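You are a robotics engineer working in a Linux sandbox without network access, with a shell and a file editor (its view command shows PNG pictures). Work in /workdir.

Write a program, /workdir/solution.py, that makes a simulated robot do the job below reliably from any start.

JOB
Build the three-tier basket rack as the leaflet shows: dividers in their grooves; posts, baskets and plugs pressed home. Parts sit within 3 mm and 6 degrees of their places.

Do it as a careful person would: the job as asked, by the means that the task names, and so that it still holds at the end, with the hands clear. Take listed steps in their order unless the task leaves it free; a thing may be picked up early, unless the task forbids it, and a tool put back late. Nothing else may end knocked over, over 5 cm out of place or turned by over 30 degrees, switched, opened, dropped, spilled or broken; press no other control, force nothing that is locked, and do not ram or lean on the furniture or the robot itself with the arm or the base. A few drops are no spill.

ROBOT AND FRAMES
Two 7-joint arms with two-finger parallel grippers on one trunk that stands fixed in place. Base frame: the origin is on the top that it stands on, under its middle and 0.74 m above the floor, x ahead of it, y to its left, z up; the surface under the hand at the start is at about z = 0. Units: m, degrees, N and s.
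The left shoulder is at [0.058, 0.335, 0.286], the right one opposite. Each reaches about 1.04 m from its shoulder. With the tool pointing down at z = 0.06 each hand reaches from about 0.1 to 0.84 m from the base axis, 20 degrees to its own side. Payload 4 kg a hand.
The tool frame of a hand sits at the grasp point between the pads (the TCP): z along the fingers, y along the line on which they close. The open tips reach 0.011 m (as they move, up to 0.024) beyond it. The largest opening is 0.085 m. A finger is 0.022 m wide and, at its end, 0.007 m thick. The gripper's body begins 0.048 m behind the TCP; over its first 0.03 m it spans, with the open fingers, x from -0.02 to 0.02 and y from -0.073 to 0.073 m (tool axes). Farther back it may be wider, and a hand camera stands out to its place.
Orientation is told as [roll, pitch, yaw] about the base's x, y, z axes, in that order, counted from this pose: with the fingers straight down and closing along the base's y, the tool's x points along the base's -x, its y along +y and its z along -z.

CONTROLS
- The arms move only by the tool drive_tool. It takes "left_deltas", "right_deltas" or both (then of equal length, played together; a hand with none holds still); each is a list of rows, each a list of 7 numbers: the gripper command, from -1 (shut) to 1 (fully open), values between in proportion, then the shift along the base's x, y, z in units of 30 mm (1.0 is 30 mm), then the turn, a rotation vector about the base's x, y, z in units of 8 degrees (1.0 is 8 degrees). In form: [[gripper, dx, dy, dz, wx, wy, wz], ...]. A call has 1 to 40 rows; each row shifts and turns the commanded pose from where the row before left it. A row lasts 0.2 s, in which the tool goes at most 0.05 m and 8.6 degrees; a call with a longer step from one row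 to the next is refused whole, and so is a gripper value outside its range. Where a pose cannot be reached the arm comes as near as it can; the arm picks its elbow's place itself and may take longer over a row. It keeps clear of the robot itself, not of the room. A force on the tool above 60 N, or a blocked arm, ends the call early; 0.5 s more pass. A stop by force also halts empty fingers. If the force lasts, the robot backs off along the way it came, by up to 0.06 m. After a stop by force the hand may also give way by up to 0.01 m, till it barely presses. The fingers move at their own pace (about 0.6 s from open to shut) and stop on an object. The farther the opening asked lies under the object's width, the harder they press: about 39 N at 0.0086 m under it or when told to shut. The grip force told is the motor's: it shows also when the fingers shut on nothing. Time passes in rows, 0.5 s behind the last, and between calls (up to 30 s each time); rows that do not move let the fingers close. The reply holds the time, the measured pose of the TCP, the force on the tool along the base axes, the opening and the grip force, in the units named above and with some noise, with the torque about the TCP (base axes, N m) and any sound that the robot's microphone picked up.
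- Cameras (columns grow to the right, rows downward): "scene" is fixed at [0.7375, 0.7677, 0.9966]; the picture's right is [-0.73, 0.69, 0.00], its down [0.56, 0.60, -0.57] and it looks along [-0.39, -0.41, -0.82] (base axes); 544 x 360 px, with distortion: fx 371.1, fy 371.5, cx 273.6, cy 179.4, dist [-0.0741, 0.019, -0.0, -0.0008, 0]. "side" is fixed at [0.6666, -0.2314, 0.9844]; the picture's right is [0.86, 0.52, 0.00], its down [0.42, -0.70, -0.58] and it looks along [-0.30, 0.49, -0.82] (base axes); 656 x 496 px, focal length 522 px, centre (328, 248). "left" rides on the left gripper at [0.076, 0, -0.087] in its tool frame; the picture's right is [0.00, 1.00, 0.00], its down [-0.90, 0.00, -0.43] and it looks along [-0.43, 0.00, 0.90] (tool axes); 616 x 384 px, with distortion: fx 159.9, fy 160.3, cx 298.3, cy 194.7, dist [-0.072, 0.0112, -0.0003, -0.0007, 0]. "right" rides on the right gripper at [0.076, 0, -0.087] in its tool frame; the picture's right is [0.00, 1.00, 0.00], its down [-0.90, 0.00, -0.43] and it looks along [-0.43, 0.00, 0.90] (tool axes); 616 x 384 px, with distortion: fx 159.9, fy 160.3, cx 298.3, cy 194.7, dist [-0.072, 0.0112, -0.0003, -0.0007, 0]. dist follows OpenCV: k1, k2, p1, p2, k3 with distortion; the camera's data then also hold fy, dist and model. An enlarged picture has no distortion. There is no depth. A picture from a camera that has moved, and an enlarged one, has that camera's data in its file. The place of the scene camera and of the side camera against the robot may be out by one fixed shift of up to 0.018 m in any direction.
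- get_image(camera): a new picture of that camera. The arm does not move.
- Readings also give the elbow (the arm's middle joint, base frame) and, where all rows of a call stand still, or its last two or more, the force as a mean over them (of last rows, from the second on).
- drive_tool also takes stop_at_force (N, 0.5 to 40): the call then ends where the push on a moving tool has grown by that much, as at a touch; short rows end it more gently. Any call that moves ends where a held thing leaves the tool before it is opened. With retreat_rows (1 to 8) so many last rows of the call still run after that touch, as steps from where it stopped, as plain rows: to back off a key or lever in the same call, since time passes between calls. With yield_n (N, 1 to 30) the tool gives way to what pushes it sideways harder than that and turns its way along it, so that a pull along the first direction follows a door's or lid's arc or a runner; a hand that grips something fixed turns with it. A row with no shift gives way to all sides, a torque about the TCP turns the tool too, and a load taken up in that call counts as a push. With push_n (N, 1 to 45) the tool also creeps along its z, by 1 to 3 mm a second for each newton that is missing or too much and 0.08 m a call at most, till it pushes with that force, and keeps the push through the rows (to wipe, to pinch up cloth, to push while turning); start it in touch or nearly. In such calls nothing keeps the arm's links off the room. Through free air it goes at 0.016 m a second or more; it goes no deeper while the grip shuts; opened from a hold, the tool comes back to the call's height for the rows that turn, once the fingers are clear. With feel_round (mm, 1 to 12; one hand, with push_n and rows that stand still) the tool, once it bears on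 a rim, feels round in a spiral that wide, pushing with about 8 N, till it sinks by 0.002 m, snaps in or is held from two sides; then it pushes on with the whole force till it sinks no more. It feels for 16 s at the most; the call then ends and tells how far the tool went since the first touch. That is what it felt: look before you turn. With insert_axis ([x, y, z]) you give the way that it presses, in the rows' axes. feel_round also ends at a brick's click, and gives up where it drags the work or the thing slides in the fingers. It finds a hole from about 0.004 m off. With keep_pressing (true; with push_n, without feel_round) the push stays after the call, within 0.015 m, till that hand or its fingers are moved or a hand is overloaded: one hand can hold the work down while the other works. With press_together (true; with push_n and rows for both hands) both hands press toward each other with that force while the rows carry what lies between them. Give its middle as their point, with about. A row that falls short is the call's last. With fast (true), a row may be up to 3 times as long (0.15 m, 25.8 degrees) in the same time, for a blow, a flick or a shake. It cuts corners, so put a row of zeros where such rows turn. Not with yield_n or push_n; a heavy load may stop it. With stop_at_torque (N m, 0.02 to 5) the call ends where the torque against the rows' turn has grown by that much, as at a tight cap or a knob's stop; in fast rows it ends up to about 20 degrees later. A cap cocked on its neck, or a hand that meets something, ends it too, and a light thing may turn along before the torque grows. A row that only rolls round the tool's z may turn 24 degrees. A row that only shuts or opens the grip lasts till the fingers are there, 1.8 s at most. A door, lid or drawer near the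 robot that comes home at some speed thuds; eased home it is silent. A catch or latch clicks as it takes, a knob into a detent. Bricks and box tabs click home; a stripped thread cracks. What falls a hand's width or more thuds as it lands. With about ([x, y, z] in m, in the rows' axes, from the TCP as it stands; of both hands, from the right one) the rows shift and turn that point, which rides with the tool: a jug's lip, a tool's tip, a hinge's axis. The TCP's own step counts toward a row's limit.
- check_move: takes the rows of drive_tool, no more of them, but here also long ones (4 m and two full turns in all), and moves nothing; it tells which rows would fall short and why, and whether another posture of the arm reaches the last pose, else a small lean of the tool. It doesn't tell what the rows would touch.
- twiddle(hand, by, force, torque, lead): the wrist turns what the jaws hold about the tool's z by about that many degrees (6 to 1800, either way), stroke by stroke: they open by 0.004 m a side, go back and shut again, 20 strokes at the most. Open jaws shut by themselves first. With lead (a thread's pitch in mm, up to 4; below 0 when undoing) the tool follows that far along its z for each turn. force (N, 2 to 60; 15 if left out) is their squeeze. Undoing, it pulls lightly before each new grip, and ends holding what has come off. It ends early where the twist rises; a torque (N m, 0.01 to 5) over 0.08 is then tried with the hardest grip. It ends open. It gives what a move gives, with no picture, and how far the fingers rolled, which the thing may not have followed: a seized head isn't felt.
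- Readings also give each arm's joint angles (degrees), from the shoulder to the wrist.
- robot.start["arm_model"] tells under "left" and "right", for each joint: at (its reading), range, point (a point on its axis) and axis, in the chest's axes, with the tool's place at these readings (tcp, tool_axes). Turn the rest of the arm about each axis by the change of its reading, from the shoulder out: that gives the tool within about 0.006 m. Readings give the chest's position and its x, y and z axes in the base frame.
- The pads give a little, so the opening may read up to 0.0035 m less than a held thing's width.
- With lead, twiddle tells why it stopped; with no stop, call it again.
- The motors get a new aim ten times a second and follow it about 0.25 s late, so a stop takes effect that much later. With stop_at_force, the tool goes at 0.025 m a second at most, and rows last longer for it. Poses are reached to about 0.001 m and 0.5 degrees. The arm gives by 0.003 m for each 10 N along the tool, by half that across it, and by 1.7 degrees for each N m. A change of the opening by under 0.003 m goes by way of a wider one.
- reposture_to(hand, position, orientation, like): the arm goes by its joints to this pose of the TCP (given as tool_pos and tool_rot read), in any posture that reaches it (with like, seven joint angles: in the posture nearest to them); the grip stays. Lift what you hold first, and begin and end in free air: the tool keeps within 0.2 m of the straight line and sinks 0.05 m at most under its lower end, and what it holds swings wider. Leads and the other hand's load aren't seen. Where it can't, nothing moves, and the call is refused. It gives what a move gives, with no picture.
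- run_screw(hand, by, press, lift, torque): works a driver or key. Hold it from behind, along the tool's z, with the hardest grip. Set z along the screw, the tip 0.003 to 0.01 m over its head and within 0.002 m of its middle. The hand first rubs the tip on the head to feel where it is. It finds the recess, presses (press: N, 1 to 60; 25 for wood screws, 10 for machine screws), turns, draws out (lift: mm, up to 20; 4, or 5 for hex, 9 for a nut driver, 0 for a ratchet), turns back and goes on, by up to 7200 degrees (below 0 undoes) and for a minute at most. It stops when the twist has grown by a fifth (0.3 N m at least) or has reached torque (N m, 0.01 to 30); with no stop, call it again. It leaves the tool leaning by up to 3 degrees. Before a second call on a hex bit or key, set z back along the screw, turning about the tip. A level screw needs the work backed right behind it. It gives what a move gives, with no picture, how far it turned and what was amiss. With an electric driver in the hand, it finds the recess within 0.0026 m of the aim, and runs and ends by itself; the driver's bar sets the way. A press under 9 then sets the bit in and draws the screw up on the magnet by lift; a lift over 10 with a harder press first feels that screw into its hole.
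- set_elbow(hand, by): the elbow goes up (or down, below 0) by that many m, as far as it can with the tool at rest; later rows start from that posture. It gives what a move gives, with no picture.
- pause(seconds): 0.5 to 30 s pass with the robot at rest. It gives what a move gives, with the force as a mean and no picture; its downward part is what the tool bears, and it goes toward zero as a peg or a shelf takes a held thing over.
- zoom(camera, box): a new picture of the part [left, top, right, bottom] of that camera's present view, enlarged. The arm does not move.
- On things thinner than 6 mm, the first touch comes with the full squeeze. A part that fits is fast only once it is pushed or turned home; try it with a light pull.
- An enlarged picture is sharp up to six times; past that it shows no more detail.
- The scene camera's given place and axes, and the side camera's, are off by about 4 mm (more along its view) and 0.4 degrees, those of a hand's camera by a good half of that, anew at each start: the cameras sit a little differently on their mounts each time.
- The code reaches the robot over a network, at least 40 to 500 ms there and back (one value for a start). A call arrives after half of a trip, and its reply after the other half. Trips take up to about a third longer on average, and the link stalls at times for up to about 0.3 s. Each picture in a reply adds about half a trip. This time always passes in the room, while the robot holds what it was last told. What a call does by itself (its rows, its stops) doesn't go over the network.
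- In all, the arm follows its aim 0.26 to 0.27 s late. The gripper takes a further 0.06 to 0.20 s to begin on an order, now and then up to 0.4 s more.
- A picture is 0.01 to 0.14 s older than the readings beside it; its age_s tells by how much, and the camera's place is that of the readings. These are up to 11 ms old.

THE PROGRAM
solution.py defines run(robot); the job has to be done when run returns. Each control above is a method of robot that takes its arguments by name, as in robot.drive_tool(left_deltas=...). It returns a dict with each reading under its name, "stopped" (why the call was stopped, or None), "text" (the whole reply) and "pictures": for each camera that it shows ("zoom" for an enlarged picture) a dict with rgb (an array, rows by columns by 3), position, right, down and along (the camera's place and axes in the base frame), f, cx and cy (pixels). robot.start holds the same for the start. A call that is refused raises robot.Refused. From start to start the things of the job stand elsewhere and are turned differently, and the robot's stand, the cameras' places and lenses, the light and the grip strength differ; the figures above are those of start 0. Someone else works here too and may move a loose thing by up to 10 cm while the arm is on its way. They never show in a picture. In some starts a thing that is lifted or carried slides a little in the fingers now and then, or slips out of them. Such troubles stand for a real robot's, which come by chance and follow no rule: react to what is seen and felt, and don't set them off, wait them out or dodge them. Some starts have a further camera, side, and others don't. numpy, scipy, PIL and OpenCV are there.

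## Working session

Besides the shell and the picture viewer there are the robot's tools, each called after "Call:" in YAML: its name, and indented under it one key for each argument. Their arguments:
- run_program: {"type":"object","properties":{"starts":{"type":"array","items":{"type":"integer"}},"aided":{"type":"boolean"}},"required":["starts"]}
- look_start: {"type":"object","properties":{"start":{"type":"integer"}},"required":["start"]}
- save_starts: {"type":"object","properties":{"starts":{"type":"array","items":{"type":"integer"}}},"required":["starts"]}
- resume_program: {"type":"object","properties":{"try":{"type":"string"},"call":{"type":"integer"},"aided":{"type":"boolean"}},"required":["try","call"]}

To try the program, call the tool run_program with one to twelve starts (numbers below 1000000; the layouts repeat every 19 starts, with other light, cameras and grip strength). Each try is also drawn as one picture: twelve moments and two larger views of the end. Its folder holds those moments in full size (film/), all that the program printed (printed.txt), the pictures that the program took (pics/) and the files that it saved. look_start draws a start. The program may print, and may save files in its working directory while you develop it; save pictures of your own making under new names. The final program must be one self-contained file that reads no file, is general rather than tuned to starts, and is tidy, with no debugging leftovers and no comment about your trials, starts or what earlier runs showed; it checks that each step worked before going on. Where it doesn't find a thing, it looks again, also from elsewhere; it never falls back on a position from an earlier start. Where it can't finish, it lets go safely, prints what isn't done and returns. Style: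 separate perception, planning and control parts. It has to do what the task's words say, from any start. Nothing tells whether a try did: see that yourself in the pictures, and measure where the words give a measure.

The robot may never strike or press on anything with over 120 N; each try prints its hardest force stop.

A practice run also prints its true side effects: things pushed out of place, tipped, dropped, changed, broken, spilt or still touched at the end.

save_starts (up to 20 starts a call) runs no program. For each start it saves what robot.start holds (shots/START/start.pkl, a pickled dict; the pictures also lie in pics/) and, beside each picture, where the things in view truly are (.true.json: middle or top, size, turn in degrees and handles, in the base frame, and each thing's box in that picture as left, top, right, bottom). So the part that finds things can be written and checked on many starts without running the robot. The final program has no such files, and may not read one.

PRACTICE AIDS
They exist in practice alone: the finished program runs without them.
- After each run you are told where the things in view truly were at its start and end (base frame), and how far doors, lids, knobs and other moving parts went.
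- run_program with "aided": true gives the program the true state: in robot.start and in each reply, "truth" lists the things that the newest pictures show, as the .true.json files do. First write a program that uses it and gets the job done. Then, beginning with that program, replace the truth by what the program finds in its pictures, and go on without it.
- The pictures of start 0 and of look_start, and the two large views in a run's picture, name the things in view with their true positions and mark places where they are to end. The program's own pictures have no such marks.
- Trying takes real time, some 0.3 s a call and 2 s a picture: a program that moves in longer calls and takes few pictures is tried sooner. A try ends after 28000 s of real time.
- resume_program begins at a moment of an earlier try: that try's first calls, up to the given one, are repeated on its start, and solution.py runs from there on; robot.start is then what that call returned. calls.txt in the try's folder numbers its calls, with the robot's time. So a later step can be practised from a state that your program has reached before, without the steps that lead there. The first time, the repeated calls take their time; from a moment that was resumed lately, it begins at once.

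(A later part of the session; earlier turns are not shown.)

```bash
cd /workdir && cat src/30_planning.py
```

```text
# ======================================================================================
# Planning: the arms' kinematics, clearances and routes
# ======================================================================================

class Linkage:
    """One arm's kinematics, for many postures at a time. Joint angles are in rad."""

    def __init__(self, start, hand):
        model = start["arm_model"][hand]
        chest = pose_of(start["chest position"], np.array(start["chest axes"]).T)
        self.zero = np.radians(model["at"])
        self.limits = np.radians(model["range"])
        self.points = transform(chest, model["point"])
        self.axes = unit(np.array(model["axis"]) @ chest[:3, :3].T)
        self.tool = chest @ pose_of(model["tcp"], Rotation.from_matrix(np.array(model["tool_axes"]).T).as_matrix())
        self.shoulder = self.points[1]

    def forward(self, q):
        """The tool's poses, and a point and the axis of each joint."""
        q = np.atleast_2d(q)
        turn, shift = np.tile(np.eye(3), (len(q), 1, 1)), np.zeros((len(q), 3))
        points, axes = np.empty((len(q), 7, 3)), np.empty((len(q), 7, 3))
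        for i in range(7):
            points[:, i], axes[:, i] = turn @ self.points[i] + shift, turn @ self.axes[i]
            cross = np.cross(np.eye(3), self.axes[i])
            angle = (q[:, i] - self.zero[i])[:, None, None]
            turn = turn @ (np.eye(3) + np.sin(angle) * cross + (1 - np.cos(angle)) * (cross @ cross))
            shift = points[:, i] - turn @ self.points[i]
        poses = np.tile(np.eye(4), (len(q), 1, 1))
        poses[:, :3, :3], poses[:, :3, 3] = turn @ self.tool[:3, :3], turn @ self.tool[:3, 3] + shift
        return poses, points, axes

    def _first_guess(self, goals):
        q = np.tile(np.sign(self.zero[3]) * np.radians([0, 15, 0, 95, 0, 70, 0]), (len(goals), 1))
        _, points, _ = self.forward(q[:1])
        ahead = points[0, 5] - self.shoulder
        wrists = goals[:, :3, 3] - 0.31 * goals[:, :3, 2] - self.shoulder
        swing = np.arctan2(wrists[:, 1], wrists[:, 0]) - np.arctan2(ahead[1], ahead[0])
        q[:, 0] = _wrapped(swing * np.sign(self.axes[0, 2]))
        poses, _, axes = self.forward(q)
        have, want = poses[:, :3, 1], goals[:, :3, 1]
        q[:, 6] = np.arctan2((np.cross(have, want) * axes[:, 6]).sum(1), (have * want).sum(1))
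        return q

    def solve(self, goals, near=None):
        """Elbow-up postures for the poses, and how far (rad) each stays inside the joints' limits."""
        goals = np.reshape(goals, (-1, 4, 4))
        q = self._first_guess(goals) if near is None else np.broadcast_to(near, (len(goals), 7)).copy()
        free, open_ = [0, 1, 3, 4, 5, 6], np.arange(len(goals))
        for _ in range(40):
            poses, points, axes = self.forward(q[open_])
            twist = Rotation.from_matrix(goals[open_, :3, :3] @ poses[:, :3, :3].transpose(0, 2, 1)).as_rotvec()
            error = np.hstack([goals[open_, :3, 3] - poses[:, :3, 3], 0.3 * twist])
            jacobian = np.concatenate([np.cross(axes, poses[:, None, :3, 3] - points), 0.3 * axes], 2)[:, free]
            normal = jacobian @ jacobian.transpose(0, 2, 1) + 1e-5 * np.eye(6)
            step = np.linalg.solve(normal, jacobian @ error[..., None])[..., 0]
            step *= np.minimum(1, 0.35 / np.maximum(np.abs(step).max(1, keepdims=True), 1e-9))
            q[np.ix_(open_, free)] += step
            open_ = open_[np.linalg.norm(error, axis=1) > 1e-4]
            if not len(open_):
                break
        if near is None:
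            q = _wrapped(q)
        slack = np.minimum(q - self.limits[:, 0], self.limits[:, 1] - q)
        slack[:, 3] = np.minimum(slack[:, 3], np.abs(q[:, 3]) - np.radians(15))
        slack[:, 5] = np.minimum(slack[:, 5], np.sign(self.zero[3]) * q[:, 5] - np.radians(5))
        slack = slack.min(1)
        slack[open_] = -1.0
        return q, slack


def _wrapped(angles):
    return (angles + np.pi) % (2 * np.pi) - np.pi


CAMERA_PLACE = (0.076, 0, -0.087)


def tip_length(opening):
    """How far the finger tips reach beyond the TCP."""
    return float(np.interp(opening, (0, 0.02, 0.042, 0.064, 0.085), (0.024, 0.024, 0.022, 0.018, 0.011)))


def finger_balls(opening):
    half, tip = opening / 2, tip_length(opening)
    side = [(0.0065, half + 0.0045, tip - 0.004, 0.0045), (0.005, half + 0.007, tip - 0.014, 0.007),
            (0.005, half + 0.007, tip - 0.026, 0.007), (0.005, half + 0.010, tip - 0.036, 0.009)]
    return np.array([(i * x, j * y, z, r) for x, y, z, r in side for i in (-1, 1) for j in (-1, 1)])


def finger_corners(opening):
    """The corners of each finger."""
    half, tip = opening / 2, tip_length(opening)
    profile = [(half, tip), (half + 0.007, tip), (half + 0.014, tip - 0.008), (half, tip - 0.038), (half + 0.020, tip - 0.038)]
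    return [np.array([(x, side * y, z) for x in (-0.011, 0.011) for y, z in profile]) for side in (-1, 1)]


def hand_screens(opening):
    """The corners of what a hand hides in pictures: its fingers, and the links behind them."""
    links = lattice((-0.02, 0.02), np.array([-1, 1]) * (opening / 2 + 0.031), (tip_length(opening) - 0.040, -0.06))
    return [finger + 0.0015 * UP for finger in finger_corners(opening)] + [links]


def palm_balls(opening):
    half, tip, knuckle = opening / 2, tip_length(opening), 0.048 + 0.15 * opening
    side = [(0.006, half + 0.017, tip - 0.049, 0.014), (0.006, (half + 0.017 + knuckle) / 2, tip - 0.070, 0.014),
            (0.006, knuckle, tip - 0.092, 0.015)]
    links = [(i * x, j * y, z, r) for x, y, z, r in side for i in (-1, 1) for j in (-1, 1)]
    body = [(0, -0.016, -0.070, 0.023), (0, 0.016, -0.070, 0.023), (0, 0, -0.098, 0.038), (0, 0, -0.125, 0.042),
            (-0.043, 0, -0.102, 0.024), (0.080, 0, -0.100, 0.027), (0.050, 0, -0.110, 0.020),
            (0.058, -0.028, -0.155, 0.024), (0.058, 0, -0.155, 0.024), (0.058, 0.028, -0.155, 0.024)]
    wrist = [(0, 0, z, 0.046) for z in (-0.16, -0.20, -0.24, -0.28)]
    return np.array(links + body + wrist)


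def arm_balls(points):
    """Balls along the upper arm and the forearm, from the joints' points of many postures."""
    shoulder, elbow, wrist = points[:, 1, None], points[:, 3, None], points[:, 5, None]
    upper = shoulder + np.linspace(0.07, 1, 14)[:, None] * (elbow - shoulder)
    fore = elbow + np.linspace(0.12, 1, 8)[:, None] * (wrist - elbow)
    return np.concatenate([upper, fore], 1), np.r_[[0.050] * 13, 0.062, [0.048] * 7, 0.056]


class Obstacles:
    """Rounded boxes, each a pose with half sizes and a rounding."""

    def __init__(self, boxes):
        self.turns = np.array([pose[:3, :3] for pose, _, _ in boxes])
        self.middles = np.array([pose[:3, 3] for pose, _, _ in boxes])
        self.halves = np.array([half for _, half, _ in boxes], float)
        self.roundings = np.array([rounding for _, _, rounding in boxes], float)

    def clearance(self, centres, radii, most=0.06):
        """The least gap of each set of balls; centres has the shape (sets, balls, 3)."""
        gaps = np.full(len(centres), most)
        reach = np.abs(self.turns) @ self.halves[..., None]
        reach = reach[..., 0] + (self.roundings + radii.max() + most)[:, None]
        close = ((centres.min(1) < (self.middles + reach)[:, None]) & (centres.max(1) > (self.middles - reach)[:, None])).all(2)
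        for i in np.flatnonzero(close.any(1)):
            out = np.abs((centres[close[i]] - self.middles[i]) @ self.turns[i]) - self.halves[i]
            distance = np.linalg.norm(np.maximum(out, 0), axis=2) + np.minimum(out.max(2), 0)
            gaps[close[i]] = np.minimum(gaps[close[i]], (distance - radii).min(1) - self.roundings[i])
        return gaps


def boxes_of(part):
    return [(part.pose @ pose_of(middle), half, rounding) for middle, half, rounding in SOLIDS[part.kind]]


@dataclass
class Load:
    """A held part, its pose in the tool frame, its hold, and how often there was cause to doubt that pose."""
    part: Part
    pose: np.ndarray
    hold: "Hold"
    doubts: int = 0


class Workshop:
    """What is known to stand in the room, and the places where parts stood before they were taken."""

    def __init__(self):
        self.ground = Part("ground", pose_of(BOARD * UP), fitted=True)
        self.parts = [self.ground]
        self.fixtures = [(pose_of((0, 0, 0.5)), (0.01, 0.01, 0.5), 0.05)]
        self.vacant = []

    def add(self, part):
        """Adds a part that stands as it was laid out, with what it stands on."""
        self.parts.append(part)
        if part.colour == "blue":
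            self.parts += [Part("leg", part.pose @ pose_of(socket), fitted=True) for socket in SOCKETS]
            self.fixtures.append((pose_of(part.pose[:3, 3] + LEAFLET_PLACE, turned("y", -25)), LEAFLET_HALF, 0))
        elif part.kind in ("post", "divider"):
            self.parts.append(Part(f"{part.kind} holder", part.pose, fitted=True))

    def missing(self, kind):
        return COUNT[kind] - sum(part.kind == kind for part in self.parts)

    def loose(self, kind, colour=""):
        return [part for part in self.parts if (part.kind, part.colour) == (kind, colour) and not part.fitted]

    def in_turn(self, kind, colour):
        """The loose parts in the order in which to take them: one that was just found, then those by a loose basket."""
        baskets = [part.pose[:3, 3] for part in self.parts if part.kind == "basket" and not part.fitted] or [self.middle]
        return sorted(self.loose(kind, colour), key=lambda part: (
            not (part.examined or part.fallen), np.linalg.norm(baskets - part.pose[:3, 3], axis=1).min()))

    def stands(self, kind):
        """The vacant places where such a part can stand."""
        return [place for place in self.vacant if place.kind == kind and lean_of(place.pose) < 2]

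    def basket(self, colour):
        return next((part for part in self.parts if part.colour == colour), None)

    @property
    def open_baskets(self):
        """The baskets that can be looked into: the loose ones, and the uppermost of the rack."""
        baskets = [part for part in self.parts if part.kind == "basket"]
        uppermost = max((part for part in baskets if part.fitted), key=lambda part: part.pose[2, 3])
        return [part for part in baskets if part is uppermost or not part.fitted]

    @property
    def bulky(self):
        """The known parts that could be taken for others, or hide them."""
        return [part for part in self.parts if part.kind in (*COUNT, "leg")]

    @property
    def middle(self):
        return self.basket("blue").pose[:3, 3]

    def is_free(self, place):
        return not any(part.kind in ("post", "divider", "plug", "leg") for part in self.near(place, 0.001))

    def near(self, place, distance):
        """The parts that come within the distance of a place."""
        ball = np.reshape(place, (1, 1, 3))
        return [part for part in self.parts if Obstacles(boxes_of(part)).clearance(ball, np.zeros(1), 0.1)[0] < distance]


@dataclass
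class Trip:
    """The terms of a route: the hand's opening and load, the gap to keep, and how far ahead the tool may swing."""
    opening: float
    load: Load
    margin: float
    farthest: float = np.inf


class Planner:
    """Finds postures and routes for one arm that keep clear of the room and of the other arm."""

    def __init__(self, linkage, workshop):
        self.linkage, self.workshop = linkage, workshop
        self.other_arm, self.shunned = [], []

    def body(self, q, opening):
        """The arm and its hand as obstacles for the other arm."""
        poses, points, _ = self.linkage.forward(q)
        centres, radii = arm_balls(points)
        hand = np.vstack([finger_balls(opening), palm_balls(opening)])
        balls = zip([*centres[0], *transform(poses[0], hand[:, :3])], [*radii + 0.015, *hand[:, 3]])
        return [(pose_of(centre), (0, 0, 0), radius) for centre, radius in balls] + [self._column()]

    def _column(self):
        x, y, z = self.linkage.shoulder
        return pose_of((x, y, z / 2)), (0, 0, z / 2), 0.056

    def _obstacles(self, without, extra=()):
        boxes = [box for part in self.workshop.parts if part not in without for box in boxes_of(part)]
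        return Obstacles(boxes + self.workshop.fixtures + self.other_arm + list(extra))

    def clearance(self, q, opening, load=None, touching=(), fingers=True):
        """The least gap for each posture. The fingers and the load may come near the parts in touching."""
        poses, points, _ = self.linkage.forward(q)
        held = [load.part] if load else []

        def gaps(balls, without):
            centres = balls[:, :3] @ poses[:, :3, :3].transpose(0, 2, 1) + poses[:, None, :3, 3]
            upper, radii = arm_balls(points)
            to_arm = np.linalg.norm(centres[:, :, None] - upper[:, None, :10:2], axis=3) - radii[0]
            return np.minimum(self._obstacles(without, [self._column()]).clearance(centres, balls[:, 3]),
                              (to_arm.min(2) - balls[:, 3]).min(1))

        least = np.minimum(self._obstacles(held).clearance(*arm_balls(points)) + 0.004, gaps(palm_balls(opening), held))
        if fingers:
            least = np.minimum(least, gaps(finger_balls(opening), held + list(touching)))
        if load:
            balls = BALLS[load.part.kind].copy()
            balls[:, :3] = transform(load.pose, balls[:, :3])
            least = np.minimum(least, gaps(balls, held + list(touching)))
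        return least

    def has_sight(self, poses, target):
        """For each tool pose, whether no part stands between the hand's camera and the target."""
        eyes = (poses @ np.r_[CAMERA_PLACE, 1])[:, None, :3]
        beside = [self.workshop.ground] + self.workshop.near(target, 0.012)
        rays = eyes + np.linspace(0, 0.92, 40)[:, None] * (target - eyes)
        return self._obstacles(beside).clearance(rays, np.full(40, 0.008), 0.01) > 0

    def _stations(self, q, sideways):
        """Postures above, beyond and beside the tool's place at q."""
        pose = self.linkage.forward(q)[0][0]
        outward = unit((pose[:3, 3] - self.linkage.shoulder) * (1, 1, 0))
        shifts = [0 * outward, 0.08 * outward, 0.18 * outward, (0.12, 0, 0)] + [by * np.cross(UP, outward) for by in sideways]
        goals = [shifted(pose, rise * UP + shift) for rise in (0, 0.05, 0.11, 0.19, 0.29, 0.40) for shift in shifts
                 if (rise or np.any(shift)) and pose[2, 3] + rise < 0.62]
        postures, slack = self.linkage.solve(np.array(goals), near=q)
        return postures[slack > 0.02]

    def _leg_is_clear(self, a, b, ends, trip):
        share = np.linspace(0, 1, 2 + int(np.degrees(np.abs(b - a)[:6].sum() + np.abs(b - a)[6] / 3) / 2.0))
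        postures = a + share[:, None] * (b - a)
        places = self.linkage.forward(postures)[0][:, :3, 3]
        from_a, from_b = (np.linalg.norm(places - places[i], axis=1) for i in (0, -1))
        needed = np.minimum(trip.margin, np.minimum(ends[0] + 0.1 * from_a, ends[1] + 0.1 * from_b) - 0.002)
        return places[:, 0].max() < trip.farthest and all(
            (self.clearance(postures[some], trip.opening, trip.load) >= needed[some]).all() for some in (slice(None, None, 5), slice(None)))

    def route(self, start, goal, opening, load=None):
        """Postures to pass from start to goal, the goal included, or None. If it can, a load stays over the work."""
        ends = np.array([start, goal])
        trips = [Trip(opening, load, 0.022), Trip(opening, load, 0.012)]
        if load:
            trips.insert(0, Trip(opening, load, 0.022, max(*self.linkage.forward(ends)[0][:, 0, 3] + 0.02, self.workshop.middle[0] + 0.15)))
        if self._leg_is_clear(start, goal, self.clearance(ends, opening, load), trips[0]):
            return [goal]
        for trip, sideways in itertools.product(trips, ((), (-0.2, -0.08, 0.08, 0.2))):
            route = self._search(np.vstack([ends] + [self._stations(q, sideways) for q in ends]), trip)
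            if route:
                return route
        return None

    def _search(self, nodes, trip):
        """The cheapest clear way through the postures, from the first to the second. A load is kept low."""
        gaps, places = self.clearance(nodes, trip.opening, trip.load), self.linkage.forward(nodes)[0][:, :3, 3]
        usable = {1, *np.flatnonzero((gaps > trip.margin) & (places[:, 0] < trip.farthest))}
        steps = np.abs(nodes[:, None] - nodes[None])
        cost = steps.max(2) + 0.15 * steps.sum(2) + 0.3 + (1.5 * places[:, 2] if trip.load else 0)
        queue, settled = [(0.0, 0.0, (0,))], set()
        while queue:
            _, so_far, path = heapq.heappop(queue)
            at = path[-1]
            if at in settled or (at and not self._leg_is_clear(nodes[path[-2]], nodes[at], gaps[[path[-2], at]], trip)):
                continue
            if at == 1:
                return [nodes[i] for i in path[1:]]
            settled.add(at)
            for i in usable - settled:
                heapq.heappush(queue, (so_far + cost[at, i] + (cost[i, 1] if i != 1 else 0), so_far + cost[at, i], path + (i,)))
        return None

    def shun_cost(self, goals):
        """A cost for tool poses close to those with which a step has failed."""
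        costs = np.zeros(len(goals))
        for pose in self.shunned:
            alike = (np.einsum("nij,ij->n", goals[:, :3, :3], pose[:3, :3]) - 1) / 2 > np.cos(np.radians(40))
            costs += 3.0 * (alike & (np.linalg.norm(goals[:, :3, 3] - pose[:3, 3], axis=1) < 0.025))
        return costs

    def rate_approaches(self, goals, retreats, opening, load=None, touching=(), final_opening=None):
        """For tool poses that are reached in a straight line from goal + retreat: the postures at the
        line's start and a margin (m), below 0 where the line is out of reach or not clear."""
        goals = np.asarray(goals)
        retreats = np.broadcast_to(retreats, (len(goals), 3))
        postures, slack = self.linkage.solve(shifted(goals, retreats))
        margin = np.full(len(goals), 0.03)
        q = postures.copy()
        for share in (1.0, 0.0, 0.33, 0.66):
            alive = np.flatnonzero((slack > np.radians(2.5)) & (margin > 0))
            if not len(alive):
                break
            q[alive], here = self.linkage.solve(shifted(goals[alive], share * retreats[alive]), near=postures[alive])
            slack[alive] = np.minimum(slack[alive], here)
            near = [self.workshop.ground, *touching] if share < 1 else ()
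            margin[alive] = np.minimum(margin[alive], self.clearance(q[alive], opening, load, near))
            if final_opening is not None:
                margin[alive] = np.minimum(margin[alive], self.clearance(q[alive], final_opening, None, near))
        return postures, np.minimum(margin, (np.degrees(slack) - 2.5) * 0.002)


@dataclass
class Hold:
    """A way to hold a part: the tool's pose in the part's frame, the opening to come with and the one to expect.
    With some the finger tips first feel for the surface; some serve only to pass the part to the other hand."""
    pose: np.ndarray
    opening: float
    width: float
    cost: float
    feels: bool = False
    passing: bool = False


def by_corner(corner, pitch, width):
    """The tool pose with this pitch at which the fingers' lowest edge lies at the corner."""
    return tool_pose(corner, 0, pitch) @ pose_of((0.011 * np.sign(pitch), 0, -tip_length(width)))


def upright_holds(kind):
    pitches = (0, -10, 10, -18, 18, -25, 25, -32, 32)
    if kind == "post":
        return [Hold(tool_pose((0, 0, -0.021), 0, pitch), 0.031, 0.017, abs(pitch + 6) / 25) for pitch in pitches]
    if kind == "divider":
        return [Hold(tool_pose((0, 0, -0.001), 0, pitch), 0.022, 0.0025, abs(pitch) / 25) for pitch in pitches]
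    if kind == "plug":
        return [Hold(by_corner((0.006 * np.sign(pitch), 0, -0.0108), pitch, 0.020), 0.040, 0.020, abs(pitch) / 12)
                for pitch in pitches[:7]]
    return [Hold(tool_pose((0, 0.0660, -0.010), yaw, pitch), 0.044, 0.0245, abs(pitch) / 12)
            for yaw in (0, 180) for pitch in pitches[:7]]


def fallen_holds(kind):
    """Holds with the finger tips down at the surface. A post can be taken aslant at its top, so that a turn stands
    it up; all others leave the part's top free for the other hand."""
    def aslant(radius, along, slant):
        corner = (radius - 0.0012, 0, along - radius * np.sin(np.radians(2 * slant)))
        return tool_pose(corner, 0, -slant) @ pose_of((0.011 * np.sign(90 - slant), 0, -tip_length(2 * radius)))

    def passing(pose, width, cost=0.0, feels=True):
        return Hold(pose, width + 0.014, width, 2.0 + cost, feels, True)

    if kind == "post":
        holds = [Hold(aslant(POST_RADIUS, -0.018, slant), 0.031, 0.017, abs(slant - 40) / 25, True) for slant in (40, 28, 55)]
        holds += [passing(aslant(POST_RADIUS, along, slant), 0.017, abs(slant - 90) / 40)
                  for along in (-0.066, -0.080) for slant in (90, 65, 115, 140)]
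    elif kind == "plug":
        holds = [passing(aslant(PLUG_RADIUS, -0.026, 90), 0.0132),
                 passing(tool_pose((0, 0, -0.0155 - tip_length(0.013)), 0, 180), 0.0132, feels=False)]
    elif kind == "divider":
        holds = [passing(pose_of((0.043, side * (tip_length(0.036) - 0.001), -0.031), turned("x", 90 * side)), 0.036)
                 for side in (-1, 1)]
    else:
        holds = []
    return holds + [replace(hold, pose=hold.pose @ level_pose((0, 0, 0), 180)) for hold in holds]


HOVER = {"post": 0.072, "divider": 0.060, "plug": 0.050, "basket": 0.065}


def margin_cost(margins):
    return np.where(margins > 0.0015, 4.0 * np.maximum(1 - margins / 0.016, 0) ** 2 + 1.5 * (1 - margins / 0.03) ** 2, np.inf)


def rate_seats(planner, load, seats):
    """Every way to set a load into one of the seats: the part's poses, the postures above them and their costs."""
    kind = load.part.kind
    poses = np.concatenate([seat @ symmetries_of(kind) for seat in seats])
    receivers = [part for part in planner.workshop.parts if part.fitted]
    postures, margins = planner.rate_approaches(poses @ inverse(load.pose), HOVER[kind] * UP, load.hold.width, load, receivers,
                                                load.hold.opening)
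    return poses, postures, margin_cost(margins)


def plan_seat(planner, posture, load, seats):
    """The cheapest way to one of the seats: which seat, the part's pose in it and the posture above it; or None."""
    poses, postures, costs = rate_seats(planner, load, seats)
    costs = costs + 0.4 * np.abs(postures - posture).max(1) + planner.shun_cost(poses @ inverse(load.pose))
    i = np.argmin(costs)
    return (i * len(seats) // len(poses), poses[i], postures[i]) if np.isfinite(costs[i]) else None


@dataclass
class Grasp:
    """How an arm takes a part: the turn that suits the part's frame to the hold, and whence the tool comes."""
    part: Part
    hold: Hold
    turn: np.ndarray
    retreat: np.ndarray
    posture: np.ndarray
    cost: float

    @property
    def pose(self):
        return self.part.pose @ self.turn @ self.hold.pose


def _ways_out(goals, part, offered):
    """Whence the tool comes to each of its poses at a part: from behind it, or from above, in the plane of the pads."""
    if offered:
        return -0.05 * goals[:, :3, 2]
    return HOVER[part.kind] * unit(UP - goals[:, :3, 1] * goals[:, 2, 1, None])


def _spares_surface(goals, part, hold):
    """At which of the tool's poses the fingers reach no lower than the part does."""
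    fingers = np.vstack(finger_corners(hold.opening) + finger_corners(hold.width))
    return (goals[:, 2, :3] @ fingers.T).min(1) + goals[:, 2, 3] > corners_of(part.kind, part.pose)[:, 2].min() - 0.001


def plan_grasp(planner, posture, part, seats, offered=False):
    """The cheapest grasp with which this arm can also set the part into one of the seats, or pass it on; or None.
    An offered part is one that the other hand holds out."""
    touching = [part] + [other for other in planner.workshop.parts if other.kind == f"{part.kind} holder" and not part.fallen]
    best = None
    for hold in upright_holds(part.kind) + (fallen_holds(part.kind) if part.fallen and not offered else []):
        turns = symmetries_of(part.kind)
        turns = turns[offered | _spares_surface(part.pose @ turns @ hold.pose, part, hold)]
        if not len(turns) or (best and best.cost < hold.cost + 1.0):
            continue
        goals = part.pose @ turns @ hold.pose
        retreats = _ways_out(goals, part, offered)
        postures, margins = planner.rate_approaches(shifted(goals, 0.008 * hold.feels * UP), retreats, hold.opening, None, touching)
        costs = (hold.cost + margin_cost(margins) + 0.3 * np.abs(postures - posture).max(1) + planner.shun_cost(goals)
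                 + 2.0 * ~planner.has_sight(shifted(goals, retreats), part.pose[:3, 3]))
        if np.isfinite(costs).any() and not hold.passing:
            _, at_seats, seat_costs = rate_seats(planner, Load(part, inverse(hold.pose), hold), seats)
            costs += (seat_costs + 0.4 * np.abs(postures[:, None] - at_seats).max(2)).min(1)
        i = np.argmin(costs)
        if costs[i] < (best.cost if best else np.inf):
            best = Grasp(part, hold, turns[i], retreats[i], postures[i], costs[i])
    return best


MEETING_PLACES = ((0.40, 0.0, 0.30), (0.42, 0.12, 0.27), (0.40, -0.10, 0.30))


def plan_offer(giver, taker, giver_posture, taker_posture, load, seats):
    """A tool pose and posture in which one hand holds out its load so that the other can take it to a seat; or None."""
    kind = load.part.kind
    poses = np.array([pose_of(place, turn) for place in MEETING_PLACES for turn in Rotation.random(700, random_state=0).as_matrix()])
    gives = poses @ inverse(load.pose)
    postures, slack = giver.linkage.solve(gives)
    good = np.flatnonzero(slack > 0.15)
    good = good[giver.clearance(postures[good], load.hold.opening, load) > 0.025]
    takes = poses[good, None] @ symmetries_of(kind)[::1 if kind == "divider" else 6] @ upright_holds(kind)[0].pose
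    ease = taker.linkage.solve(takes)[1].reshape(takes.shape[:2]).max(1)
    facing = (gives[good] - takes[:, 0])[:, :3, 2] @ unit(taker.linkage.shoulder - giver.linkage.shoulder)
    merits = np.minimum(np.minimum(slack[good], ease), 0.5) + 0.2 * facing - taker.shun_cost(takes[:, 0])
    for i in good[np.argsort(-merits)[:12]]:
        taker.other_arm = giver.body(postures[i], load.hold.opening)
        if (plan_grasp(taker, taker_posture, replace(load.part, pose=poses[i]), seats, True)
                and giver.route(giver_posture, postures[i], load.hold.width, load)):
            return gives[i], postures[i]
    return None


def plan_press(planner, posture, place, retreat, touching):
    """The cheapest way to bring a shut finger's tip down on a place: cost, tool pose and posture above it; or None."""
    options = lattice(range(0, 360, 30), (0, -12, 12, -24, 24))
    goals = np.array([level_pose(place, yaw) @ by_corner((0, 0.0035, 0), pitch, 0) for yaw, pitch in options])
    postures, margins = planner.rate_approaches(goals, retreat, 0.0, None, touching)
    costs = np.abs(options[:, 1]) / 24 + margin_cost(margins) + 0.5 * np.abs(postures - posture).max(1)
    i = np.argmin(costs)
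    return (costs[i], goals[i], postures[i]) if np.isfinite(costs[i]) else None


def search_pattern(kind, seat, doubts):
    """Level offsets at which to feel for a seat: the aim itself and, the more it is in doubt, rings round it."""
    if kind == "divider":
        return [across * seat[:3, 1] for across in (0, 0.002, -0.002, 0.004, -0.004)[:1 + 2 * doubts]]
    rings = [(0, 0)] + [(1, angle) for angle in (0, 180, 60, 240, 120, 300)] + [(1.75, angle) for angle in range(30, 360, 60)]
    step = 0.0025 if kind == "basket" else 0.0032
    return [turned("z", angle) @ (radius * step, 0, 0) for radius, angle in rings[:1 + 6 * doubts]]


def plan_look(planner, posture, lens, target, distance, slant, bearing, opening, load=None, wrist=None):
    """A clear tool pose and posture from which the camera has the target ahead of the fingers, or None.

    The camera stands about so far from the target, slant degrees off the vertical, toward the bearing
    (degrees from +x; None leaves it free). wrist is the angle wished for the last joint."""
    options = []
    for yaw, extra, more, off in itertools.product(range(0, 360, 20), (0, 0.05, 0.11), (0, 14, 28), (0, 17)):
        tool = tool_pose((0, 0, 0), yaw, 25 - off - slant - more)
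        sight = tool[:3, :3] @ turned("y", off) @ lens[:3, 2]
        aside = 0 if bearing is None else abs((yaw - bearing) % 360 - 180)
        options.append((shifted(tool, target - (distance + extra) * sight - tool[:3, :3] @ lens[:3, 3]),
                        extra / 0.06 + more / 14 + aside / 20 + abs(25 - off - slant - more) / 60 + 1.5 * (off == 0)))
    poses, costs = map(np.array, zip(*[option for option in options if option[1] < 7]))
    postures, slack = planner.linkage.solve(poses)
    costs = costs + 0.5 * np.abs(postures - posture).max(1) + np.where(slack > 0.06, 0, np.inf)
    costs += 3.0 * ~planner.has_sight(poses, target)
    if wrist is not None:
        costs += np.abs(np.degrees(postures[:, 6]) - wrist) / 20
    for batch in np.array_split(np.argsort(costs), 12):
        good = batch[(planner.clearance(postures[batch], opening, load) > 0.028) & np.isfinite(costs[batch])]
        if len(good):
            return poses[good[0]], postures[good[0]]
    return None
```

```bash
cd /workdir && cat src/40_control.py
```

```text
# ======================================================================================
# Control: the arms' moves, with what they felt and heard
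# ======================================================================================

class Link:
    """Calls the robot, keeps its latest readings and counts the snaps that it heard."""

    def __init__(self, robot):
        self.robot, self.readings = robot, dict(robot.start)
        self.snaps, self.checks = 0, []

    def call(self, control, **arguments):
        try:
            reply = getattr(self.robot, control)(**arguments)
        except self.robot.Refused as refusal:
            raise Trouble(f"{control} was refused: {refusal}") from refusal
        self.readings.update(reply)
        self.snaps += sum(line.count("snap") for line in reply["text"].splitlines() if "heard" in line)
        for check in self.checks:
            check()
        return reply


class Arm:
    """One arm with its gripper."""

    SHIFT_UNIT, TURN_UNIT = 0.030, 8.0
    OPENINGS, COMMANDS = (0, 0.013, 0.021, 0.030, 0.042, 0.064, 0.085), (-1, -0.7, -0.5, -0.3, 0, 0.5, 1)

    def __init__(self, link, hand, workshop):
        self.link, self.hand = link, hand
        self.linkage = Linkage(link.readings, hand)
        self.planner = Planner(self.linkage, workshop)
        self.command = 1.0
        self.load = None
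        link.checks.append(self._check_load)

    def _reading(self, name):
        return np.array(self.link.readings[f"{self.hand}_{name}"], float)

    @property
    def pose(self):
        roll, pitch, yaw = self._reading("tool_rot")
        return tool_pose(self._reading("tool_pos"), yaw, pitch, roll)

    @property
    def posture(self):
        return np.radians(self._reading("joint angles"))

    @property
    def opening(self):
        return float(self._reading("grip_width"))

    @property
    def force(self):
        return self._reading("contact_force")

    @property
    def load_pose(self):
        return self.pose @ self.load.pose

    def _check_load(self):
        """Keeps a held part's pose up to date, and notices when it is gone."""
        if self.load:
            part, before = self.load.part, self.load.part.pose[:3, 3]
            part.pose = self.load_pose
            if self.opening < 0.4 * self.load.hold.width:
                self.load = None
                raise Lost(part, "slipped from the fingers", (before + 2 * part.pose[:3, 3]) / 3)

    def correct_load(self, pose):
        self.load.pose, self.load.part.pose = inverse(self.pose) @ pose, pose

    def hide_in(self, view):
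        for screen in hand_screens(self.opening):
            view.hide(transform(self.pose, screen))

    def _drive(self, steps, **options):
        rows = [[self.command, *map(float, step[:3] / self.SHIFT_UNIT), *map(float, step[3:] / self.TURN_UNIT)]
                for step in np.asarray(steps, float)]
        return self.link.call("drive_tool", **{f"{self.hand}_deltas": rows}, **options)

    def set_opening(self, opening):
        command = float(np.interp(opening, self.OPENINGS, self.COMMANDS))
        if command != self.command:
            self.command = command
            self._drive(np.zeros((1, 6)))

    def _reposture(self, pose, posture):
        angles = Rotation.from_matrix(pose[:3, :3] @ FINGERS_DOWN).as_euler("xyz", degrees=True)
        reply = self.link.call("reposture_to", hand=self.hand, position=pose[:3, 3].tolist(),
                               orientation=angles.tolist(), like=np.degrees(posture).tolist())
        if reply["stopped"]:
            self.hold_still()
            raise Trouble(f"the {self.hand} arm was stopped: {reply['stopped']}")

    def _posture_for(self, pose):
        (posture,), (slack,) = self.linkage.solve(pose, near=self.posture)
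        if slack <= 0:
            raise Trouble(f"a pose is out of the {self.hand} arm's reach")
        return posture

    def move_to(self, pose, within=0.001):
        """Goes to a pose close by, and again if it ends farther off than wished."""
        for _ in range(3):
            self._reposture(pose, self._posture_for(pose))
            if np.linalg.norm((self.pose - pose)[:2, 3]) < within:
                break

    def travel(self, pose, posture=None):
        """Goes to the pose by a clear route."""
        here, posture = self.posture, self._posture_for(pose) if posture is None else posture
        route = self.planner.route(here, posture, self.opening, self.load)
        if route is None:
            raise Trouble(f"the {self.hand} arm has no clear route")
        stops = []
        for station in route:
            pieces = 1 + int(np.degrees(np.abs(station - here)[:6].max()) / 55)
            stops += [here + (station - here) * (i + 1) / pieces for i in range(pieces)]
            here = station
        for stop in stops[:-1]:
            self._reposture(self.linkage.forward(stop)[0][0], stop)
        self._reposture(pose, posture)

    def glide(self, shift, step=0.010, **options):
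        """Moves the tool in a straight line; tells whether it was stopped."""
        rows = int(np.clip(np.ceil(np.linalg.norm(shift) / step), 1, 40))
        return bool(self._drive(np.tile(np.r_[shift, 0, 0, 0] / rows, (rows, 1)), **options)["stopped"])

    def probe(self, shift, force):
        """Moves slowly in a straight line until the push has grown by the force; tells whether it did."""
        return self.glide(shift, 0.004, stop_at_force=force)

    def push_down(self, force):
        self._drive(np.zeros((6, 6)), push_n=force, insert_axis=[0.0, 0.0, -1.0])

    def hold_still(self):
        """Lets a moment pass, in which fingers that have lost their part shut."""
        self._drive(np.zeros((3, 6)))


class Camera:
    """A hand's camera. It takes enlarged pictures, which have no distortion."""

    def __init__(self, link, arm):
        self.link, self.arm = link, arm
        picture = link.readings["pictures"][arm.hand]
        self.mount = np.zeros(6)
        self.whole = View(picture, self.mount)
        self.distortion = picture.get("dist", (0, 0))[:2]
        self.lens = inverse(arm.pose) @ self.whole.told

    def view(self, points, least=1.6):
        """A picture, enlarged at least so many times, of the part of the view that holds the points."""
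        local = transform(inverse(nudged(self.arm.pose @ self.lens, self.mount)), points)
        rays = np.clip(local[:, :2] / np.maximum(local[:, 2:], 0.01), -1.4, 1.4)
        square = (rays ** 2).sum(1, keepdims=True)
        pixels = rays * (1 + self.distortion[0] * square + self.distortion[1] * square ** 2) * self.whole.focal + self.whole.centre
        size = self.whole.size * np.clip((np.ptp(pixels, axis=0) / self.whole.size).max(), 1 / 6, 1 / least)
        corner = np.clip((pixels.min(0) + pixels.max(0) - size) / 2, 0, self.whole.size - size)
        reply = self.link.call("zoom", camera=self.arm.hand, box=[int(side) for side in (*corner, *(corner + size))])
        view = View(reply["pictures"]["zoom"], self.mount)
        self.arm.hide_in(view)
        return view


class Station:
    """Both arms. One works at a time, while the other waits out of its way."""

    PARKED = {"left": tool_pose((0.37, 0.68, 0.36), -140), "right": tool_pose((0.33, -0.33, 0.38), -140)}

    def __init__(self, robot, workshop):
        self.link = Link(robot)
        self.arms = {hand: Arm(self.link, hand, workshop) for hand in HANDS}
        self.cameras = {hand: Camera(self.link, self.arms[hand]) for hand in HANDS}
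        self.parked = {hand: self.arms[hand].linkage.solve(self.PARKED[hand])[0][0] for hand in HANDS}

    def other(self, hand):
        return self.arms[HANDS[1 - HANDS.index(hand)]]

    def mind(self, hand, as_parked=False):
        """Gives the arm, with its planner told where the other one is, or will be."""
        other = self.other(hand)
        self.arms[hand].planner.other_arm = other.planner.body(
            self.parked[other.hand] if as_parked else other.posture, other.opening)
        return self.arms[hand]

    def is_parked(self, hand):
        return bool(gap_between(self.arms[hand].pose, self.PARKED[hand]) < 0.02)

    def park(self, hand):
        if not self.is_parked(hand):
            self.mind(hand).travel(self.PARKED[hand], self.parked[hand])

    def use(self, hand):
        self.park(self.other(hand).hand)
        return self.mind(hand)

    def look(self, hand, points, distance, slant=15, bearing=None, wrist=None, least=1.6):
        """Moves the hand's camera to face the points, and takes their picture; None where it can't."""
        arm, camera = self.mind(hand), self.cameras[hand]
        plan = plan_look(arm.planner, arm.posture, camera.lens, np.mean(points, 0), distance, slant, bearing,
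                         arm.opening, arm.load, wrist)
        if plan is None or arm.planner.route(arm.posture, plan[1], arm.opening, arm.load) is None:
            return None
        arm.travel(*plan)
        return camera.view(points, least)
```

```bash
cd /workdir && cat src/50_scout.py
```

```text
# ======================================================================================
# Looking: where the cameras go, and what is made of their pictures
# ======================================================================================

def area_corners(area, height=BOARD):
    return lattice(area[::2], area[1::2], (height,))


def area_around(place, reach):
    return np.r_[place[:2] - reach, place[:2] + reach]


def area_of(points):
    return np.r_[points[:, :2].min(0), points[:, :2].max(0)]


class Scout:
    """Points the cameras, and keeps the workshop up to date with what they see."""

    AREA = (0.08, -0.29, 0.54, 0.79)
    GROUND_TOPS = (BOARD + BASKET_HEIGHT, TABLE + BASKET_HEIGHT)

    def __init__(self, station, workshop):
        self.station, self.workshop = station, workshop

    def _look(self, points, distance, slant, bearing=None, least=2.0):
        """A picture of the points by the handier camera, or else by the other; None where neither can."""
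        leftness = np.mean(points, 0)[1] - 0.22 + 0.12 * (self.station.is_parked("right") - self.station.is_parked("left"))
        for hand in HANDS[::1 if leftness > 0 else -1]:
            self.station.use(hand)
            view = self.station.look(hand, points, distance, slant, bearing, least=least)
            if view:
                return view
        return None

    def _sweep(self, bearing):
        """Pictures of the work area strip by strip, each with the area that it shows."""
        x0, y0, x1, y1 = self.AREA
        for low, high in itertools.pairwise(np.linspace(y0, y1, 5)):
            view = self._look(area_corners((x0, low, x1, high)), 0.42, 25, bearing)
            if view:
                yield view, (x0, max(y0, low - 0.14), x1, min(y1, high + 0.14))

    # --- The kit as it is laid out ---

    def survey(self):
        """Finds the kit. Until it is known, the arms keep above its tallest part."""
        workshop = self.workshop
        workshop.ground.pose = pose_of((BOARD + POST_LENGTH) * UP)
        fits = {"post": [], "divider": [], "plug": []}
        for bearings in ((35, -35), (0,), (75, -75)):
            shots = [shot for bearing in bearings for shot in self._sweep(bearing)]
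            for colour in ("blue", "pink", "yellow"):
                if not workshop.basket(colour):
                    self._note_basket(colour, [view for view, _ in shots])
            for kind in filter(workshop.missing, fits):
                stances = standing(kind, BOARD) + (standing(kind, TABLE) if kind == "plug" else [])
                fits[kind] += [fit for view, area in shots for fit in search(view, kind, stances, area, workshop.bulky)]
                self._note(kind, fits[kind])
            if not any(map(workshop.missing, ("basket", "post", "divider"))):
                break
        workshop.ground.pose = pose_of(BOARD * UP)
        if not workshop.basket("blue"):
            raise Hopeless("the blue basket is not to be seen")

    def _note_basket(self, colour, views):
        pose = find_basket(views, colour, (BLUE_TOP,) if colour == "blue" else self.GROUND_TOPS)
        if pose is not None:
            self.workshop.add(Part("basket", self._calibrate(pose) if colour == "blue" else pose, colour, colour == "blue"))

    def _note(self, kind, fits):
        """Adds the parts that several pictures show at one place, as far as such parts are still missing."""
        for pose in agreed_on(kind, fits):
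            if self.workshop.missing(kind) and self.workshop.is_free(middle_of(kind, pose)):
                self.workshop.add(Part(kind, pose))

    def _calibrate(self, pose):
        """Corrects the cameras' mounts by the blue basket, which stands at about the pose; gives its exact pose."""
        sightings = []
        for hand in HANDS:
            self.station.use(hand)
            for wrist, distance, slant in ((-100, 0.20, 10), (-30, 0.27, 45), (35, 0.32, 8), (100, 0.22, 30)):
                view = self.station.look(hand, transform(pose, BASKET_HULL), distance, slant, wrist=wrist)
                sightings.append(view and sight_basket(view, "blue", pose, FREE))
        sightings = [sighting for sighting in sightings if sighting and gap_between(sighting.pose, pose) < 0.012]
        if len(sightings) < 4:
            raise Hopeless("the blue basket is not seen well enough to set the cameras by it")
        return calibrate(sightings, [self.station.cameras[hand].mount for hand in HANDS], BLUE_TOP)

    # --- A part that was moved or has fallen ---

    def _shots(self, place):
        """Pictures from all sides of a place, if one is given, and then of the whole work area. Each comes with
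        the area that it shows and with the basket that it looks into, if any."""
        def into(baskets, bearing):
            for basket in baskets:
                rim = transform(basket.pose, SOCKETS)
                yield self._look(rim, 0.27, 15, bearing, 1.6), area_of(rim), basket

        baskets = self.workshop.open_baskets
        for bearing in (40, -50, 130, -140) if place is not None else ():
            area = area_around(place, 0.16)
            yield self._look(area_corners(area), 0.34, 20, bearing), area, None
            yield from into([basket for basket in baskets if np.hypot(*(basket.pose[:2, 3] - place[:2])) < 0.22], bearing)
        for bearing in (35, -35, 90, -90):
            yield from ((view, area, None) for view, area in self._sweep(bearing))
            yield from into(baskets, bearing)

    def _candidates(self, kind, view, area, basket):
        """The poses at which a picture seems to show a part that is not yet known, the likeliest first."""
        if basket:
            floor = basket.pose[2, 3] + FLOOR_LEVEL
            stances = standing(kind, floor) + lying(kind, floor + 0.15 * HEIGHT[kind])
            known = [part for part in self.workshop.bulky if part.kind not in ("basket", "leg")]
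        else:
            stances, known = standing(kind, BOARD) + standing(kind, TABLE) + lying(kind, BOARD), self.workshop.bulky
        return [fit.pose for fit in search(view, kind, stances, area, known)[:2] if fit.support > 0.36]

    def _examine(self, kind, pose, view):
        """The exact pose of a part that a picture seems to show, from close pictures of it; None if it is not there."""
        facing = bearing_of(pose[:3, 0 if kind == "divider" else 2]) + 90
        looks = [self._look(corners_of(kind, pose, 0.025), 0.21, 28, facing + turn, 1.6) for turn in (0, 90, 180)]
        views = [view, *filter(None, looks)]
        fit = pin_down(views, kind, pose)
        return settled(kind, fit.pose) if len(views) > 1 and fit.support > 0.4 and looks_right_in(views, kind, fit.pose) else None

    def _poses_seen(self, kind, colour, place, seats):
        """The exact poses at which a missing part is seen, as the search goes on: above its seats first."""
        for seat in seats:
            if kind != "basket" and place is not None and np.hypot(*(seat[:2, 3] - place[:2])) < 0.03:
                yield self.inspect(kind, colour, seat)
        tried = []
        for view, area, basket in self._shots(place):
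            if view and kind == "basket":
                yield find_basket([view], colour, (*self.GROUND_TOPS, *(seat[2, 3] for seat in seats)))
            elif view:
                for pose in self._candidates(kind, view, area, basket):
                    if sum(np.linalg.norm(middle_of(kind, pose) - other) < 0.025 for other in tried) < 2:
                        tried.append(middle_of(kind, pose))
                        yield self._examine(kind, pose, view)

    def find(self, kind, colour, place, seats):
        """Looks for a missing part, first round the place where it last was; gives it, or None."""
        for pose in self._poses_seen(kind, colour, place, seats):
            if pose is not None and self.workshop.is_free(middle_of(kind, pose)):
                self.workshop.parts.append(Part(kind, pose, colour, examined=True))
                return self.workshop.parts[-1]
        return None

    # --- Measuring and checking ---

    def confirm(self, hand, part):
        """Whether the hand's camera sees a loose part stand about where it was; if so, its pose is brought up to date."""
        camera, kind = self.station.cameras[hand], part.kind
        if lean_of(part.pose) > 2:
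            return False
        if kind == "basket":
            view = camera.view(corners_of(kind, part.pose, 0.012), 1.3)
            sighting = sight_basket(view, part.colour, part.pose, FREE, 40)
            if not (sighting and rim_agrees(view, part.colour, sighting.pose)):
                return False
            pose = at_rest(sighting.pose, self.GROUND_TOPS)
        else:
            view = camera.view(corners_of(kind, part.pose, 0.02))
            fits = search(view, kind, standing(kind, BOARD) + standing(kind, TABLE), area_around(part.pose[:3, 3], 0.015), tries=8)
            if not (fits and fits[0].support > 0.42):
                return False
            pose = fits[0].pose
        part.pose = turned_like(kind, pose, part.pose)
        return True

    def measure_basket(self, basket, view):
        """Brings the place of a basket of the rack up to date, if the picture shows its floor."""
        sighting = sight_basket(view, basket.colour, basket.pose)
        if sighting and gap_between(sighting.pose, basket.pose) < 0.008:
            basket.pose = sighting.pose

    def measure_posts(self, basket):
        """Where the next basket has to go, in this one's frame, to meet the tops of the posts."""
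        places = [pose_of(socket + (POST_LENGTH - SPIGOT) * UP) for socket in SOCKETS]
        view = self._look(np.vstack([corners_of("post", basket.pose @ place, 0.008) for place in places]), 0.29, 0, least=1.5)
        if view is None:
            return pose_of(TIER * UP)
        self.measure_basket(basket, view)
        tops = []
        for place in places:
            guess = basket.pose @ place
            fit = Matcher([view], "post", guess, (0.001, 0.001, 0.0003, 0.012, 0.012, 0), guess @ pose_of(-POST_LENGTH * UP)).best()
            tops.append((fit.pose if fit.support > 0.4 else guess)[:3, 3])
        return fit_on_points(pose_of(TIER * UP), SOCKETS, transform(inverse(basket.pose), tops))

    def _side_view(self, arm, points):
        """A picture of what an arm holds, taken by the other hand's camera from the side of a finger; or None."""
        other = self.station.other(arm.hand)
        side = arm.pose[:3, 1] * np.sign(arm.pose[:3, 1] @ (other.linkage.shoulder - arm.pose[:3, 3]))
        view = self.station.look(other.hand, points, 0.30, 55, bearing_of(side))
        self.station.mind(arm.hand)
        if view:
            arm.hide_in(view)
        return view

    def measure_load(self, arm):
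        """Finds how a held part sits in the fingers. Where that is in doubt, the other hand's camera looks as well."""
        load, camera = arm.load, self.station.cameras[arm.hand]
        kind, guess = load.part.kind, arm.load_pose
        if kind == "basket":
            sighting = sight_basket(camera.view(transform(guess, HOLES)), load.part.colour, guess, FREE)
            if sighting:
                arm.correct_load(sighting.pose)
            return
        corners = corners_of(kind, guess, 0.012)
        views = [(kind == "post" or load.hold.passing) and camera.view(corners), load.doubts and self._side_view(arm, corners)]
        views = list(filter(None, views))
        if views:
            fit = Matcher(views, kind, guess, (0.003, 0.0005, 0.003, 0.004, 0.06, 0.004), arm.pose @ pose_of(0.012 * UP)).best()
            if fit.support > 0.4 and (load.doubts or max(misplacement(kind, fit.pose, guess)) > 0.0025):
                arm.correct_load(fit.pose)

    def inspect(self, kind, colour, seat):
        """The pose of a part that should be in its seat, as pictures show it; None if it is not about there."""
        if kind == "basket":
            for bearing in (None, 90, -90):
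                view = self._look(transform(seat, SOCKETS), 0.22, 10, bearing, 1.6)
                sighting = view and sight_basket(view, colour, seat, FREE, 40)
                if sighting:
                    return sighting.pose
            return None
        view = self._look(corners_of(kind, seat, 0.02), 0.22, 30, yaw_of(seat) + 90 if kind == "divider" else None)
        if view is None:
            return None
        fit = Matcher([view], kind, seat, (0.002, 0.002, 0.002, 0.04, 0.04, 0.03 * (kind == "divider"))).best()
        if fit.support > 0.3 and is_home(kind, fit.pose, seat) and looks_right_in([view], kind, fit.pose):
            return fit.pose
        return self._examine(kind, seat, view)
```

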